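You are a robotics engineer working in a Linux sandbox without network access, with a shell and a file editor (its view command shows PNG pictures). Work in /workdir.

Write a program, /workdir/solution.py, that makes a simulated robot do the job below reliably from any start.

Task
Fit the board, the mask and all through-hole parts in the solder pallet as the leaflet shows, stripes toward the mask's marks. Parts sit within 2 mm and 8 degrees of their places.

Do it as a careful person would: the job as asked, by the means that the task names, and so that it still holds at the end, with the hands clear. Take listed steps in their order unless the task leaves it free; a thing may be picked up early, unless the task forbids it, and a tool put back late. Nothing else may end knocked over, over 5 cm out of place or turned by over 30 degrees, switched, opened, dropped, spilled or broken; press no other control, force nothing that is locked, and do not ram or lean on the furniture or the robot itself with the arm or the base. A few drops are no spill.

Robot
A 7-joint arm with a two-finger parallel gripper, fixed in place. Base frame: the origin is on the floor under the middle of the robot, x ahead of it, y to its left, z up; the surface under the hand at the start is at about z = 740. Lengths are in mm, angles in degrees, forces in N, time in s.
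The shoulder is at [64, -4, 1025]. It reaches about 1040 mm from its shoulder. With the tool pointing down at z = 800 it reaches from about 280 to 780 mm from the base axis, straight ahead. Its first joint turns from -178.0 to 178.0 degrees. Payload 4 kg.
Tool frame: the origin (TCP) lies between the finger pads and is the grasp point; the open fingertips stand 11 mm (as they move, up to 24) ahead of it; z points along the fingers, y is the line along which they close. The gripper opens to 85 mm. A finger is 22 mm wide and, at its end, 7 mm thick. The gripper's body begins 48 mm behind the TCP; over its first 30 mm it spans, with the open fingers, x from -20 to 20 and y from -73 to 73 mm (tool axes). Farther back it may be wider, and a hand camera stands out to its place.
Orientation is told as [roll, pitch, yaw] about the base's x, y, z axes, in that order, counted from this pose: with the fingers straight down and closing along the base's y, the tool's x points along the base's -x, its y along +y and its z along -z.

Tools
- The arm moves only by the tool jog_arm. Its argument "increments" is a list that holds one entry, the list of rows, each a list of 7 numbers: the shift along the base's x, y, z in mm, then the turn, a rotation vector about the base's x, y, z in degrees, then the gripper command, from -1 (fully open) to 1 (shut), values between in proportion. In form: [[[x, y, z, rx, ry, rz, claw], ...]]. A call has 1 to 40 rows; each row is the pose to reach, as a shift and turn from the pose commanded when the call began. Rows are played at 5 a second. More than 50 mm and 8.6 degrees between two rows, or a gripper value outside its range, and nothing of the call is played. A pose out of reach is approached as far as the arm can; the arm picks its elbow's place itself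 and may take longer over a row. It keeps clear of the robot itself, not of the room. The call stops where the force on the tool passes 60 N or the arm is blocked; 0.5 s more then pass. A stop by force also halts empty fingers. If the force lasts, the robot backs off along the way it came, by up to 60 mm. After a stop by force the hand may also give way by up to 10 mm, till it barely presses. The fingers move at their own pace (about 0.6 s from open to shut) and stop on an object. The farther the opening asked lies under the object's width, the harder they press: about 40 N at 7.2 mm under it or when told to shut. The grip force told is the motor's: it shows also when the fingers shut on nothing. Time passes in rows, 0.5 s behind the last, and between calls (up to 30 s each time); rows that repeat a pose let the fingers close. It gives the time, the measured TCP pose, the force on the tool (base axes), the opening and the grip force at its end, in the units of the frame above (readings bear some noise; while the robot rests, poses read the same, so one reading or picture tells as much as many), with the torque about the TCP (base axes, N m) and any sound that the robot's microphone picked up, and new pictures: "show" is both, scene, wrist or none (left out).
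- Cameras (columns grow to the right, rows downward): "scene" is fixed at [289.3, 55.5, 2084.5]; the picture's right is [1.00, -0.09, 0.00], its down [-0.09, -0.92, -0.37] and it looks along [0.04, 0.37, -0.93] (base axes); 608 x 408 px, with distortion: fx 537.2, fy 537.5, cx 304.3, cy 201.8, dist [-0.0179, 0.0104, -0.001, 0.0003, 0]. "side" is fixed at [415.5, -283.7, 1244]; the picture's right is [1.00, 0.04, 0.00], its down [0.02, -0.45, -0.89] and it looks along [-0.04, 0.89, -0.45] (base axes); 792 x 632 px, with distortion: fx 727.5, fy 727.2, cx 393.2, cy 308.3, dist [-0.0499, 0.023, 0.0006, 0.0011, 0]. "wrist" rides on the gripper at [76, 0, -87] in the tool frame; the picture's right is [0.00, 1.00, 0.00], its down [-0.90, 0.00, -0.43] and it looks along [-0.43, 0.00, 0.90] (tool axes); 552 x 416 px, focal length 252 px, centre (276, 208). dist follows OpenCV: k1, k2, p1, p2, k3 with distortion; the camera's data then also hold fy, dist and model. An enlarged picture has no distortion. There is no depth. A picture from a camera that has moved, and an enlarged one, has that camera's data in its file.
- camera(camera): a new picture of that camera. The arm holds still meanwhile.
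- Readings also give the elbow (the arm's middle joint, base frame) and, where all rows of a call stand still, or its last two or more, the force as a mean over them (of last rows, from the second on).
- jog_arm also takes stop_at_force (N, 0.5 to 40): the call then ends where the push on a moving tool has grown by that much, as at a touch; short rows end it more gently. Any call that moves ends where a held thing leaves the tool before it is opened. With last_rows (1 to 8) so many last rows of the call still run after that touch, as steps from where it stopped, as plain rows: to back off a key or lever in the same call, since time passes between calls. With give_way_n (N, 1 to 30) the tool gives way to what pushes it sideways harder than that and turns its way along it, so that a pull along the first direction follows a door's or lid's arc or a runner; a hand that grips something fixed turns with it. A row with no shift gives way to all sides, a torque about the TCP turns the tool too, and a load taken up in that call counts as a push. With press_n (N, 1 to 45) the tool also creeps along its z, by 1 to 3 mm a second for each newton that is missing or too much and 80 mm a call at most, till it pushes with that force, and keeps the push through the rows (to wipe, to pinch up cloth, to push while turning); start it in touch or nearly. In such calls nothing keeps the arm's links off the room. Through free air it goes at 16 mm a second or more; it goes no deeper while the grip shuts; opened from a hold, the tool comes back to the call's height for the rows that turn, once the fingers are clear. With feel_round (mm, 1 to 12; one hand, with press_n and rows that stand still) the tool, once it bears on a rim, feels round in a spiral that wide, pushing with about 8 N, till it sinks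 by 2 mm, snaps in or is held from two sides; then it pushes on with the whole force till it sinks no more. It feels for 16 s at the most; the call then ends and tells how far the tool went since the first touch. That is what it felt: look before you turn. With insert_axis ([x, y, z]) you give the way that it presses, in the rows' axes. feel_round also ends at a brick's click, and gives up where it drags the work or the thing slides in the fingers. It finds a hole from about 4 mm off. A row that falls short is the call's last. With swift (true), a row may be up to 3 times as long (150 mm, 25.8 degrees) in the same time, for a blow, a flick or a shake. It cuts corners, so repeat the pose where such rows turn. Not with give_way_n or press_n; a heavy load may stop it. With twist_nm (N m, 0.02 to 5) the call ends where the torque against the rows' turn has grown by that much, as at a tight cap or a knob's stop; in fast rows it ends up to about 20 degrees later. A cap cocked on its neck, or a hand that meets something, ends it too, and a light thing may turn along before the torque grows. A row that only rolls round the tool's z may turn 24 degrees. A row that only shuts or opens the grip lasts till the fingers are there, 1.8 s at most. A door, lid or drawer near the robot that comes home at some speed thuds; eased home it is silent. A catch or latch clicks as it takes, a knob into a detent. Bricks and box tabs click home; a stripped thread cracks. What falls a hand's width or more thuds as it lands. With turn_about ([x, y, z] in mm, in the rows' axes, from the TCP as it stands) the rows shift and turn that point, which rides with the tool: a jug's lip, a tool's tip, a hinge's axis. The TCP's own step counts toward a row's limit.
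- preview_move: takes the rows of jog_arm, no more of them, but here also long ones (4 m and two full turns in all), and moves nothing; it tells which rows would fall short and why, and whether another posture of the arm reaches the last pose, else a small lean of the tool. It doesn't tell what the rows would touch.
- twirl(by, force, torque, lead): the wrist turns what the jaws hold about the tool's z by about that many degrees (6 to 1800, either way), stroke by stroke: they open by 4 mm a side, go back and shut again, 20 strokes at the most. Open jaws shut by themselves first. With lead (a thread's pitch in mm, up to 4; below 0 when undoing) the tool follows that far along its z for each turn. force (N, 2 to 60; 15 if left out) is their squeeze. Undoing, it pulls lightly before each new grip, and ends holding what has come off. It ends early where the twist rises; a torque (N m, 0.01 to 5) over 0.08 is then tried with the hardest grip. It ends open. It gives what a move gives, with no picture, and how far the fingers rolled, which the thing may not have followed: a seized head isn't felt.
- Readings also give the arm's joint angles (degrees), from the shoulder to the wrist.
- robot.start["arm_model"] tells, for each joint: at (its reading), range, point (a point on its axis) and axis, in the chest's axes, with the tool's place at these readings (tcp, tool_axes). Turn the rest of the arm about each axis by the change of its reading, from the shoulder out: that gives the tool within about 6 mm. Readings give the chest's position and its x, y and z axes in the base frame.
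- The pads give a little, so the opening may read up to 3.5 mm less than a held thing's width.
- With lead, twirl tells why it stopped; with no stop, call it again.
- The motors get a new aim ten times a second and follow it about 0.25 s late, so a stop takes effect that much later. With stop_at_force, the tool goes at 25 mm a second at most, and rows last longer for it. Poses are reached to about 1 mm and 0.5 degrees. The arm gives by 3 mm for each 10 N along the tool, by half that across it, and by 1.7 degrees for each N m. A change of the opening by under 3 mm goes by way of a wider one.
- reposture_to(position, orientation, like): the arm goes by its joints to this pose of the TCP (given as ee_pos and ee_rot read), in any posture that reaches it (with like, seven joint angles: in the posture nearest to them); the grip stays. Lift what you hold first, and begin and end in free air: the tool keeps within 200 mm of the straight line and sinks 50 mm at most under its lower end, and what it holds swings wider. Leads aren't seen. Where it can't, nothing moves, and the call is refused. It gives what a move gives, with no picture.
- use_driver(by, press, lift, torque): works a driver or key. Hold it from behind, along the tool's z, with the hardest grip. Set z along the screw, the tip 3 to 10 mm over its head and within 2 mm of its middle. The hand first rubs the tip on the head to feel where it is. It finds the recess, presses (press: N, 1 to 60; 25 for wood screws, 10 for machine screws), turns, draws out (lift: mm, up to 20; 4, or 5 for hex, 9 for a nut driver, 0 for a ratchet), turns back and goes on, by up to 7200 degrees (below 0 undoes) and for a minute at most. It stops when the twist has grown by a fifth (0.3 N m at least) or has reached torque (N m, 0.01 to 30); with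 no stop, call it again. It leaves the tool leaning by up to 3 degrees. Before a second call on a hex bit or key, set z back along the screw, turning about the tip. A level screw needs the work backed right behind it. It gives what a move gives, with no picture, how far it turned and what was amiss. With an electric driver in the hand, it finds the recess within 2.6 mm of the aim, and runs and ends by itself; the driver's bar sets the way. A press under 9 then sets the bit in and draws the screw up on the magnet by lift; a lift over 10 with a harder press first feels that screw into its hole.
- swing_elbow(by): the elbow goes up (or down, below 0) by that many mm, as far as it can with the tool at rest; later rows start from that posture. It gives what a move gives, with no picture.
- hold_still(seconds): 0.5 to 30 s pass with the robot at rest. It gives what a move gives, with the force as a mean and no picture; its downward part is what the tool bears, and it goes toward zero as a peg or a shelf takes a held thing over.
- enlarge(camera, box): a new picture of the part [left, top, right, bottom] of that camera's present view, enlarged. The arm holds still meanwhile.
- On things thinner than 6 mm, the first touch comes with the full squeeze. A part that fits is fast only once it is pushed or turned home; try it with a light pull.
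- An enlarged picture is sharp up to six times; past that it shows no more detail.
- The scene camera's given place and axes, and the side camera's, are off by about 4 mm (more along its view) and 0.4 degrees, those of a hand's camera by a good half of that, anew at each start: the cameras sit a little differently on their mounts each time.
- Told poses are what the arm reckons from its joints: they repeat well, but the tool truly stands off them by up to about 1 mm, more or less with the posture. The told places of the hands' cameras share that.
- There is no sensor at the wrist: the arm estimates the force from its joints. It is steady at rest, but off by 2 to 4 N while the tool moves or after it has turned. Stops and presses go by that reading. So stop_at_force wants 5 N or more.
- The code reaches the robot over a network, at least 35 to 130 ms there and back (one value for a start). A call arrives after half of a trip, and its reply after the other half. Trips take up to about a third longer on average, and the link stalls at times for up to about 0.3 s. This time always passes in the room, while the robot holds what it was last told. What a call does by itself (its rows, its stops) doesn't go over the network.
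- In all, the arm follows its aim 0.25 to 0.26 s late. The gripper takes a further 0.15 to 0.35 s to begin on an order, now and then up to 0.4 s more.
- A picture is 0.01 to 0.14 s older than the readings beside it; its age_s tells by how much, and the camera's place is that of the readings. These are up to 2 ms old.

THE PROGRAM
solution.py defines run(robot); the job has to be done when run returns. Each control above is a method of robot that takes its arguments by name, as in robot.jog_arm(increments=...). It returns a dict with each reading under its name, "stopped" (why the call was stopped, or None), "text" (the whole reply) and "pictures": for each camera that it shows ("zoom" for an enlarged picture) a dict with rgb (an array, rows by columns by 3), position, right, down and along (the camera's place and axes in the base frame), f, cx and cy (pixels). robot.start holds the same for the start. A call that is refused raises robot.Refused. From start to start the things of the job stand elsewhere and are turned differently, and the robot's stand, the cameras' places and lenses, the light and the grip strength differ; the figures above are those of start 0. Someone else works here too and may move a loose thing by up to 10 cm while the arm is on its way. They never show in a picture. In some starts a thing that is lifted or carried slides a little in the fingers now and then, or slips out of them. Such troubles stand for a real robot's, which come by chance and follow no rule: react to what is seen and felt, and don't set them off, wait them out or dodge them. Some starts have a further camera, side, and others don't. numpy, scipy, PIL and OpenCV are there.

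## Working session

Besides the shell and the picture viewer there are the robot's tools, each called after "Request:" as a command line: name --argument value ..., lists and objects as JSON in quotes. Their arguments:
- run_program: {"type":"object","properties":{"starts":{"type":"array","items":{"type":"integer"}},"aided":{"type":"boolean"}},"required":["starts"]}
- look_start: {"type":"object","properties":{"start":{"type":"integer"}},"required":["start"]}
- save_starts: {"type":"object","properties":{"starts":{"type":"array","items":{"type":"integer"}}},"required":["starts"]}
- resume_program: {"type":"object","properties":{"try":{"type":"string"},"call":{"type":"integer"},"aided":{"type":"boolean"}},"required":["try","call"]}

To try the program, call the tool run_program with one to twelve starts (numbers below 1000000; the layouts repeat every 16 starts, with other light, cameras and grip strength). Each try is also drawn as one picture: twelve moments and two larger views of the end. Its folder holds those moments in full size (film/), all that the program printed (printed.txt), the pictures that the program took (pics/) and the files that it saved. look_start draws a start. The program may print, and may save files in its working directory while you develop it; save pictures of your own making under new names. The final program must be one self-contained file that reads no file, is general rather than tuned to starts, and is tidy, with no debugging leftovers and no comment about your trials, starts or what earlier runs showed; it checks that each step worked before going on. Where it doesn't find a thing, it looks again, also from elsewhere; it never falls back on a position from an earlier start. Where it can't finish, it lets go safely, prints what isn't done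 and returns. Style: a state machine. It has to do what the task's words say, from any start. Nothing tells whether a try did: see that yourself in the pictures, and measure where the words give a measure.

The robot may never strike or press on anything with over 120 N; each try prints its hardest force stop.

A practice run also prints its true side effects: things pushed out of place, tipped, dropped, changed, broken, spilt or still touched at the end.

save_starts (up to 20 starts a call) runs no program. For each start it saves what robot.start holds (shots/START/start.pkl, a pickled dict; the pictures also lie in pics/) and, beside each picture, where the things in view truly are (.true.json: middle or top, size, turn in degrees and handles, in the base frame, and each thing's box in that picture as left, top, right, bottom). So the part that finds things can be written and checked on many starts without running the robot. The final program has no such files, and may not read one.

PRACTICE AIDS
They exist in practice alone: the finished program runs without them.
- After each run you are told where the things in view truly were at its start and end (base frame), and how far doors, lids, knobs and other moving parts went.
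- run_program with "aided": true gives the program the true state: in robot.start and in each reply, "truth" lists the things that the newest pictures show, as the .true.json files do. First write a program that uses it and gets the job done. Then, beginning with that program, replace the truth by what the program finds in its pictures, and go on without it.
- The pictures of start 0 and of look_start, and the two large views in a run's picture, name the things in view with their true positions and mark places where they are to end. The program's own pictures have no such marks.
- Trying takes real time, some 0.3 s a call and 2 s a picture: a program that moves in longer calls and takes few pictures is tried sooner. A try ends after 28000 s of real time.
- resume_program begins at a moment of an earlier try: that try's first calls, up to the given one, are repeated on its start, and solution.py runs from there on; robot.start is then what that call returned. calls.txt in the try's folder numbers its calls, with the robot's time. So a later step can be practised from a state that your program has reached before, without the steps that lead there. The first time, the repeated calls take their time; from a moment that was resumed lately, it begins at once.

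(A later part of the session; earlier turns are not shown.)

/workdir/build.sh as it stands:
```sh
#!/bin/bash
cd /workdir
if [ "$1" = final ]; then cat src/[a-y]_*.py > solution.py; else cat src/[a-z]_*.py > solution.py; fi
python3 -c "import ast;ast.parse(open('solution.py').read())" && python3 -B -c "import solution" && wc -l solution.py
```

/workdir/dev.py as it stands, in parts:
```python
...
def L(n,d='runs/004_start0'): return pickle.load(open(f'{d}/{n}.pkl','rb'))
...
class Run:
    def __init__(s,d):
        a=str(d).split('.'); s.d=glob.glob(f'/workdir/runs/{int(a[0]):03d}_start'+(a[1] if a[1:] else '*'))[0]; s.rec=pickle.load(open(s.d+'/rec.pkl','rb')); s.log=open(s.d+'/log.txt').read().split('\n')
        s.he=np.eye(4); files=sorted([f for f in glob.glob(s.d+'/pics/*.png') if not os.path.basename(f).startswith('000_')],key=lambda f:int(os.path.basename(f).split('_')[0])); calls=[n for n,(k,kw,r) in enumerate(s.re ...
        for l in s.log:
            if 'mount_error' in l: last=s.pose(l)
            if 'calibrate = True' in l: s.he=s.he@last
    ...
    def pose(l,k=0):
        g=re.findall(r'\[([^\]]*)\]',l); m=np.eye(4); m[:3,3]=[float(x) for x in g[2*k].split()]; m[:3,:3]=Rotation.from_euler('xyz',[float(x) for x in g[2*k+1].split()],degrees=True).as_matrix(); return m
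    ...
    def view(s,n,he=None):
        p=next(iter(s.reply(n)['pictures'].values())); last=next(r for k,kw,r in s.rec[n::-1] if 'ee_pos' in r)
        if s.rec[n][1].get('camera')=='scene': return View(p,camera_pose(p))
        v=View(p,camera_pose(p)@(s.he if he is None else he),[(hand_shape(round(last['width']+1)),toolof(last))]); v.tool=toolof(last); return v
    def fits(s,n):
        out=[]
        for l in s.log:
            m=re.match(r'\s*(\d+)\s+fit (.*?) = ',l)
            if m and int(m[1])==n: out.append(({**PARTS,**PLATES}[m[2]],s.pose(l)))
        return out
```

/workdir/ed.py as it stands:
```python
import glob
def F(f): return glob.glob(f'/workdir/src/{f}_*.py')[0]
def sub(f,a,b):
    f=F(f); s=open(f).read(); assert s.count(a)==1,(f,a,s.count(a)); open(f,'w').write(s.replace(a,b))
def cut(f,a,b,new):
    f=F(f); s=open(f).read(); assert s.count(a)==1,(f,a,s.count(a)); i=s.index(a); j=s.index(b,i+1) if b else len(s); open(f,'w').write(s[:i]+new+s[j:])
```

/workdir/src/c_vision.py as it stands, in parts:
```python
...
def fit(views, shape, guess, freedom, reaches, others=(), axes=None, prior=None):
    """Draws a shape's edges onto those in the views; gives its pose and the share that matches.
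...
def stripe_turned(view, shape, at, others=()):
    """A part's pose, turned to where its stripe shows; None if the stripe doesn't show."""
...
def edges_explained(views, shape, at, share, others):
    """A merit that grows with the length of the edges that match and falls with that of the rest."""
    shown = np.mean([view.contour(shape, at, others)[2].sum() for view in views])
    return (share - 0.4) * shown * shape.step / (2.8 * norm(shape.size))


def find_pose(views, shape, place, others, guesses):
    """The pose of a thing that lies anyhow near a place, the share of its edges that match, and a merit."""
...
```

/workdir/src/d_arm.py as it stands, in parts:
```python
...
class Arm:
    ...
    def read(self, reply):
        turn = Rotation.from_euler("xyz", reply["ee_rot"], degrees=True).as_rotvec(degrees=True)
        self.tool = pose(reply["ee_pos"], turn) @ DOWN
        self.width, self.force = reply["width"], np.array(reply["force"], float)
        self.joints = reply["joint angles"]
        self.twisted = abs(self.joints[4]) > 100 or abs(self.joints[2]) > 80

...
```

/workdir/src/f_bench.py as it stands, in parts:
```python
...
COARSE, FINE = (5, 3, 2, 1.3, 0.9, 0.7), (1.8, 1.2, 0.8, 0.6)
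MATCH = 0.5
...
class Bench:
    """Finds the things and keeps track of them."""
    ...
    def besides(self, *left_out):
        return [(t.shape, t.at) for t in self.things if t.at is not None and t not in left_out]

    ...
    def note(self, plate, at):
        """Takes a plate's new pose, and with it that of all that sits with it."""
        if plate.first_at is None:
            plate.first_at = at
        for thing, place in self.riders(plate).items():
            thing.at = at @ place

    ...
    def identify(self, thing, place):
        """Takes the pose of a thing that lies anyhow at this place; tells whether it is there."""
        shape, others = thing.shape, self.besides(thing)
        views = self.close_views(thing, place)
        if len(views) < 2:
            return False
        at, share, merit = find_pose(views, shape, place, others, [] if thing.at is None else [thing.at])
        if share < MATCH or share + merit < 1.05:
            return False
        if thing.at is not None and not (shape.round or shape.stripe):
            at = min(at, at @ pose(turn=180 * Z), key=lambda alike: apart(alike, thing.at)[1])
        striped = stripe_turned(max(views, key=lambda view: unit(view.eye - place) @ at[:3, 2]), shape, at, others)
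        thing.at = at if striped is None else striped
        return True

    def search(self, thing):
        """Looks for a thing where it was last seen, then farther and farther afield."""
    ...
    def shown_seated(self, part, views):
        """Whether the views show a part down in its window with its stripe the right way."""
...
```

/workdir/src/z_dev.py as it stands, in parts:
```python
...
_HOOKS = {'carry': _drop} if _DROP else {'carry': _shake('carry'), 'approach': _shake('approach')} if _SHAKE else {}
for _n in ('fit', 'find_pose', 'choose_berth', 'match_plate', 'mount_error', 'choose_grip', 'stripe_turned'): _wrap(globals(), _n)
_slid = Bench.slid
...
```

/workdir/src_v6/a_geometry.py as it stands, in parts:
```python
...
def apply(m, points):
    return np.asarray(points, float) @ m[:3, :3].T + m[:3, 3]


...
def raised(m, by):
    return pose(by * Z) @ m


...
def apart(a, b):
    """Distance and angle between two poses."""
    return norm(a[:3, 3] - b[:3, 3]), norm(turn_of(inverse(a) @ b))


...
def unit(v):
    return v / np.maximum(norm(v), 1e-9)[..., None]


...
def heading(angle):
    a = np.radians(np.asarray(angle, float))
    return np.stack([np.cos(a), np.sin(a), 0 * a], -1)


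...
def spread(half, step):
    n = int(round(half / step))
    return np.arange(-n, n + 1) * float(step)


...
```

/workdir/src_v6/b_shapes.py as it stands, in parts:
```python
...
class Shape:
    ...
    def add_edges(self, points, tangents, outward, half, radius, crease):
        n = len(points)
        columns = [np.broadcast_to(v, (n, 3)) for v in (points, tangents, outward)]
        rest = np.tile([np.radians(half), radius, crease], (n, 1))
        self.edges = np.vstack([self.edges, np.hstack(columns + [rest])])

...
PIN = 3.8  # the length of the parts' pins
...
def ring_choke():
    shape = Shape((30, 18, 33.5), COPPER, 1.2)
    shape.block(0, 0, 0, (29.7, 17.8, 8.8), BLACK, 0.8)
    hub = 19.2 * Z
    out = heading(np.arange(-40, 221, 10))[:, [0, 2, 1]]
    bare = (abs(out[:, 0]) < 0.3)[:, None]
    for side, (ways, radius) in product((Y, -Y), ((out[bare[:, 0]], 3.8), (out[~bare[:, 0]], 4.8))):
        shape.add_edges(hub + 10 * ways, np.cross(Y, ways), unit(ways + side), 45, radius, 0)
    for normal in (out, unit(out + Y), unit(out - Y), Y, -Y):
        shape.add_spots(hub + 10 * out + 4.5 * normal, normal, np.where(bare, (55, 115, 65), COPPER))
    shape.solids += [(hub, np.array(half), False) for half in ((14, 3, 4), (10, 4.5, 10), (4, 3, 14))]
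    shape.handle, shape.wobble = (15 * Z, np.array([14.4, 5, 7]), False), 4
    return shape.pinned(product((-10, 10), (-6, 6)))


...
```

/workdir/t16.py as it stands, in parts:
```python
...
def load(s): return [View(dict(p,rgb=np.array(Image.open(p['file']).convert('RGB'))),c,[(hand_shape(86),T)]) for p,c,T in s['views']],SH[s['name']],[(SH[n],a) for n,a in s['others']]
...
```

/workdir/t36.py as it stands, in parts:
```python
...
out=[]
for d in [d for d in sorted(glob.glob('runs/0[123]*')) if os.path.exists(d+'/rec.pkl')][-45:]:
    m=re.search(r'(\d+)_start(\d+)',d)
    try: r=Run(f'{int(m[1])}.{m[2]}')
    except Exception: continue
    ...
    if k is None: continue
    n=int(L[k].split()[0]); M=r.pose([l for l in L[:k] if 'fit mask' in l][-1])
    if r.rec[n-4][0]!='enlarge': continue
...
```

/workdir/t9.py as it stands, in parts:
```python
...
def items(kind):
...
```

View /workdir/v/a.png

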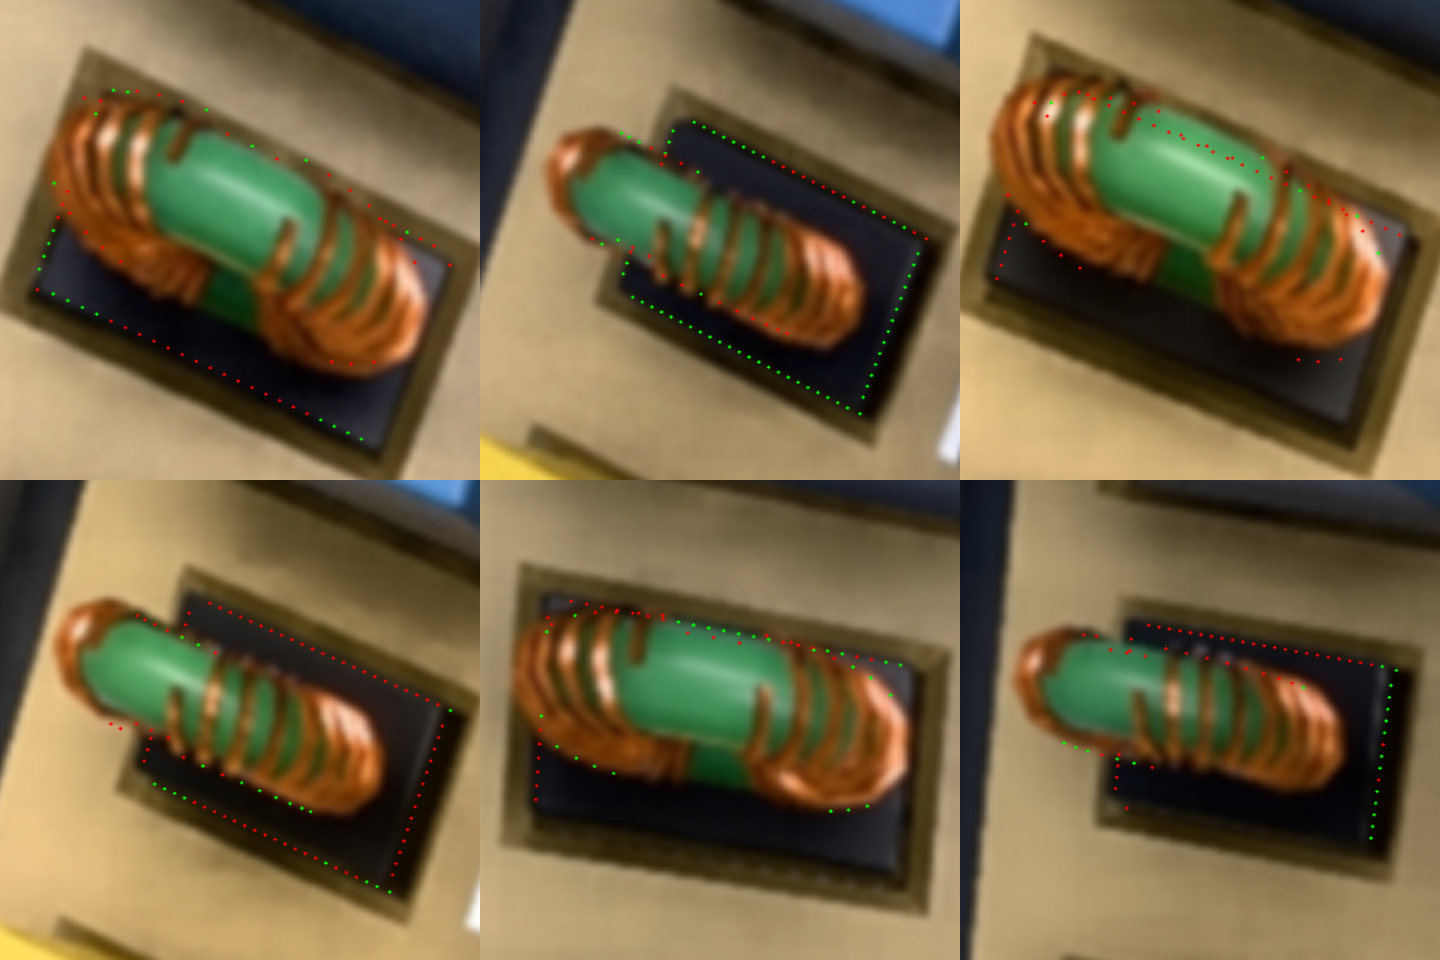

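```bash
cd /workdir && cat > t37.py <<'E'
from dev import *
out=pickle.load(open('/tmp/insp.pkl','rb'))
data=[]
for name,ns,M in out:
    r=Run(name); data.append((M,[r.view(n) for n in ns]))
def variant(rad,ys,tilt=()):
    s=ring_choke(); hub=19.2*Z; o=heading(np.arange(-40,221,10))[:,[0,2,1]]
    for y in ys: s.add_edges(hub+10*o+y*Y,Y,o,5,rad,0)
    for t in tilt:
        c,n=np.cos(np.radians(t)),np.sin(np.radians(t))
        s.add_edges(hub+10*o,c*Y-n*o,c*o+n*Y,5*c,rad,0)
    return s
for label,s in (('old',variant(4.8,())),('5pts',variant(4.8,(-2,-1,0,1,2))),('arc',variant(4.8,(),range(-60,61,15))),('arc5.2',variant(5.2,(),range(-60,61,15))),('arc5.2d',variant(5.2,(),range(-60,61,10)))):
    zs=[];z2=[];shs=[]
    for M,vs in data:
        b=Bench(None)
        for t in b.things: t.fitted=t is not b.tray
        b.note(b.mask,M); c=b.parts[6]; c.shape=s
        at,sh=fit(vs,s,c.at,(0.1,0.1,3,.5,.5,3),FINE,b.besides(c)); zs.append((at-c.at)[2,3]); shs.append(sh); z2.append(b.shown_seated(c,vs))
    print(label,np.round([np.mean(zs),np.std(zs),min(zs),max(zs),np.mean(shs)],2),sum(z2),len(z2))
# other parts
for i in range(15):
    ok=0
    for M,vs in data[-16:]:
        b=Bench(None)
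        for t in b.things: t.fitted=t is not b.tray
        b.note(b.mask,M); ok+=b.shown_seated(b.parts[i],vs)
    print(i,ok,end='; ')
E
python3 t37.py
```

```text
old [ 1.18  0.91 -0.57  2.79  0.77] 23 32
5pts [ 0.92  0.91 -0.35  3.21  0.77] 27 32
arc [ 0.6   0.52 -0.67  1.41  0.8 ] 32 32
arc5.2 [ 1.01  0.9  -0.84  2.59  0.75] 25 32
arc5.2d [ 0.9   0.89 -0.85  2.56  0.75] 25 32
0 12; 1 16; 2 16; 3 16; 4 16; 5 16; 6 10; 7 16; 8 16; 9 16; 10 16; 11 16; 12 16; 13 16; 14 16; 
```

```bash
cd /workdir && cat > t38.py <<'E'
from dev import *
def variant(rad,tilt=()):
    s=ring_choke(); hub=19.2*Z; o=heading(np.arange(-40,221,10))[:,[0,2,1]]
    for t in tilt:
        c,n=np.cos(np.radians(t)),np.sin(np.radians(t))
        s.add_edges(hub+10*o,c*Y-n*o,c*o+n*Y,5*c,rad,0)
    return s
old,new=variant(4.8),variant(4.8,range(-60,61,15))
from collections import defaultdict
res=defaultdict(list)
for d in sorted(glob.glob('runs/030*')):
    m=re.search(r'(\d+)_start(\d+)',d); r=Run(f'{int(m[1])}.{m[2]}'); st=''
    for i,l in enumerate(r.log):
        if ' == ' in l: st=l.split('==')[1].split()[0]
        if 'confirm ring choke = True' in l or 'in_hand ring choke' in l:
            n=int(l.split()[0]); at=r.pose(l) if 'in_hand' in l else r.fits(n)[0][1]; v=r.view(n)
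            fr=(1,1,3,4,.1,.5) if 'in_hand' in l else (3,3,.1,.1,.1,4)
            a,sa=fit([v],old,at,fr,FINE); b,sb=fit([v],new,at,fr,FINE)
            res[st].append((sa,sb,*apart(a,b),(b-a)[2,3]))
for k,v in res.items(): print(k,len(v),np.mean(v,0),np.min(v,0),np.max(v,0))
for name,ns,M in pickle.load(open('/tmp/insp.pkl','rb'))[-16:]:
    r=Run(name); vs=[r.view(n) for n in ns]; b=Bench(None)
    for t in b.things: t.fitted=t is not b.tray
    b.note(b.mask,M); c=b.parts[0]
    if not b.shown_seated(c,vs):
        o=b.besides(c); print(name,[(round(float((at-c.at)[2,3]),1),round(float(sh),2),round(float(edges_explained(vs,c.shape,at,sh,o)),2)) for at,sh in (fit(vs,c.shape,s,(0.1,0.1,3,.5,.5,3),FINE,o) for s in (c.at,raised(c.at,PIN)))],[stripe_turned(v,c.shape,c.at,o) is c.at for v in vs])
E
python3 t38.py
```

```text
APPROACH 18 [ 0.84  0.85  0.02  0.03 -0.  ] [ 0.66  0.66  0.    0.   -0.  ] [0.92 0.91 0.06 0.11 0.  ]
GRASP 18 [ 0.88  0.88  0.02  0.04 -0.  ] [ 0.61  0.61  0.    0.   -0.  ] [0.94 0.95 0.11 0.14 0.  ]
ALIGN 15 [ 0.8   0.78  0.14  0.1  -0.11] [ 0.63  0.63  0.01  0.01 -1.14] [0.91 0.9  1.24 0.66 0.08]
21.173 [(0.8, 0.78, 0.08), (0.9, 0.78, 0.08)] [False, False]
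28.21611 [(0.9, 0.73, 0.05), (2.7, 0.7, 0.04)] [False, False]
30.40411 [(0.3, 0.7, 0.03), (1.9, 0.67, 0.02)] [False, False]
30.40508 [(0.8, 0.77, 0.09), (0.9, 0.75, 0.09)] [False, False]
```

```bash
cd /workdir && cat > e33.py <<'E'
from ed import *
sub('b','''    for normal in (out, unit(out + Y)''','''    for cos, sin, _ in heading(spread(60, 15)):
        shape.add_edges(hub + 10 * out, cos * Y - sin * out, cos * out + sin * Y, 5 * cos, 4.8, 0)
    for normal in (out, unit(out + Y)''')
sub('f','''        if share < MATCH or share + merit < 1.05:
''','''        as_expected = thing.at is not None and apart(at, thing.at)[0] < 2
        if share < MATCH or share + merit < (0.92 if as_expected else 1.05):
''')
E
python3 e33.py && cat > t39.py <<'E'
from dev import *
from multiprocessing import Pool
cases=[]; sums=[]
for d in sorted(glob.glob('runs/0[123]*')):
    if not os.path.exists(d+'/rec.pkl'): continue
    m=re.search(r'(\d+)_start(\d+)',d); L=open(d+'/log.txt').read().split('\n')
    for i,l in enumerate(L):
        if 'find_pose' in l and '= (' in l:
            g=re.search(r'\], ([-\d.]+), ([-\d.]+)\)',l)
            if g and int(m[1])>=17 and .85<float(g[1])+float(g[2])<1.05: print(d[5:],re.sub(' +',' ',l)[:100])
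        if 'find_pose ring choke' in l and int(m[1])==30 and m[2] in('40207','41135'):
            cases.append((f'{int(m[1])}.{m[2]}',int(l.split()[0]),l,[x for x in L[:i] if 'fit mask' in x][-1]))
def one(c):
    name,n,l,ml=c; r=Run(name); ns=[k for k in range(n-9,n+1) if r.rec[k][0]=='enlarge'][-4:]; vs=[r.view(k) for k in ns]; was=r.pose(l); b=Bench(None)
    for t in b.things[:3]+b.parts[:6]: t.fitted=True
    b.note(b.mask,r.pose(ml)); ch=b.parts[6]
    at,sh,me=find_pose(vs,ch.shape,apply(was,ch.shape.middle)+(3,-3,2),b.besides(ch),[])
    return name,n,l[l.rindex('],'):],np.round([sh,me,*apart(at,was)],2)
for x in Pool(2).map(one,cases): print(*x)
E
OMP_NUM_THREADS=1 python3 t39.py
```

```text
030_start40613 380 find_pose ring choke = ([255.53 646.14 752.55] [ 0.64 0.55 135.38], 0.77, 0.21) 33.9s
030_start40613 398 find_pose ring choke = ([255.52 646.13 752.25] [ -0.35 0.8 -45.2 ], 0.77, 0.22) 33.2s
030_start40613 424 find_pose ring choke = ([255.88 646.02 752.44] [ 0.07 0.28 -45.24], 0.76, 0.22) 31.3s
030_start40613 434 find_pose ring choke = ([256.17 645.7 751.63] [ -0.24 -6.73 135.43], 0.89, 0.03) 35.2s
030_start40613 450 find_pose ring choke = ([255.43 646.17 752.2 ] [ 0.07 -1.35 134.72], 0.78, 0.24) 20.0s
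030_start40613 468 find_pose ring choke = ([255.48 646.25 752.52] [ 0.14 -0.05 134.97], 0.73, 0.21) 30.7s
030_start40613 508 find_pose ring choke = ([255.52 646.29 752.06] [ 0.21 -0.92 135.09], 0.78, 0.21) 27.2s
030_start40613 526 find_pose ring choke = ([255.66 646.1 752.41] [ -0.32 -0.11 -45.38], 0.75, 0.22) 25.3s
030_start40613 552 find_pose ring choke = ([255.74 646.27 752.34] [ 0.28 -0.82 134.83], 0.80, 0.24) 25.8s
030_start40613 562 find_pose ring choke = ([254.41 647.36 750.25] [ -0.22 -6.32 134.88], 0.91, 0.01) 24.7s
30.40207 208 ], 0.62, -0.55)  29.2s [  0.69  -0.52   0.07 179.99]
30.40207 226 ], 0.82, 1.20)  31.8s [0.82 1.23 0.02 0.04]
30.40207 250 ], 0.78, 1.14)  27.7s [0.77 1.14 0.01 0.02]
30.40207 278 ], 0.90, 0.94)  36.4s [0.92 1.02 0.09 0.12]
30.41135 269 ], 0.75, 1.11)  32.3s [  0.75   1.11   0.02 179.98]
30.41135 289 ], 0.32, -0.66)  27.2s [ 0.38 -0.72  7.61 31.43]
30.41135 309 ], 0.79, 1.19)  36.3s [0.79 1.19 0.01 0.03]
30.41135 338 ], 0.89, 0.92)  35.4s [0.91 1.   0.02 0.39]
```

```bash
cd /workdir && ./build.sh final && cp solution.py final_v7.py && rm -rf src_v7 && cp -r src src_v7 && awk 'length>120' solution.py; ./build.sh
```

```text
2009 solution.py
2131 solution.py
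```

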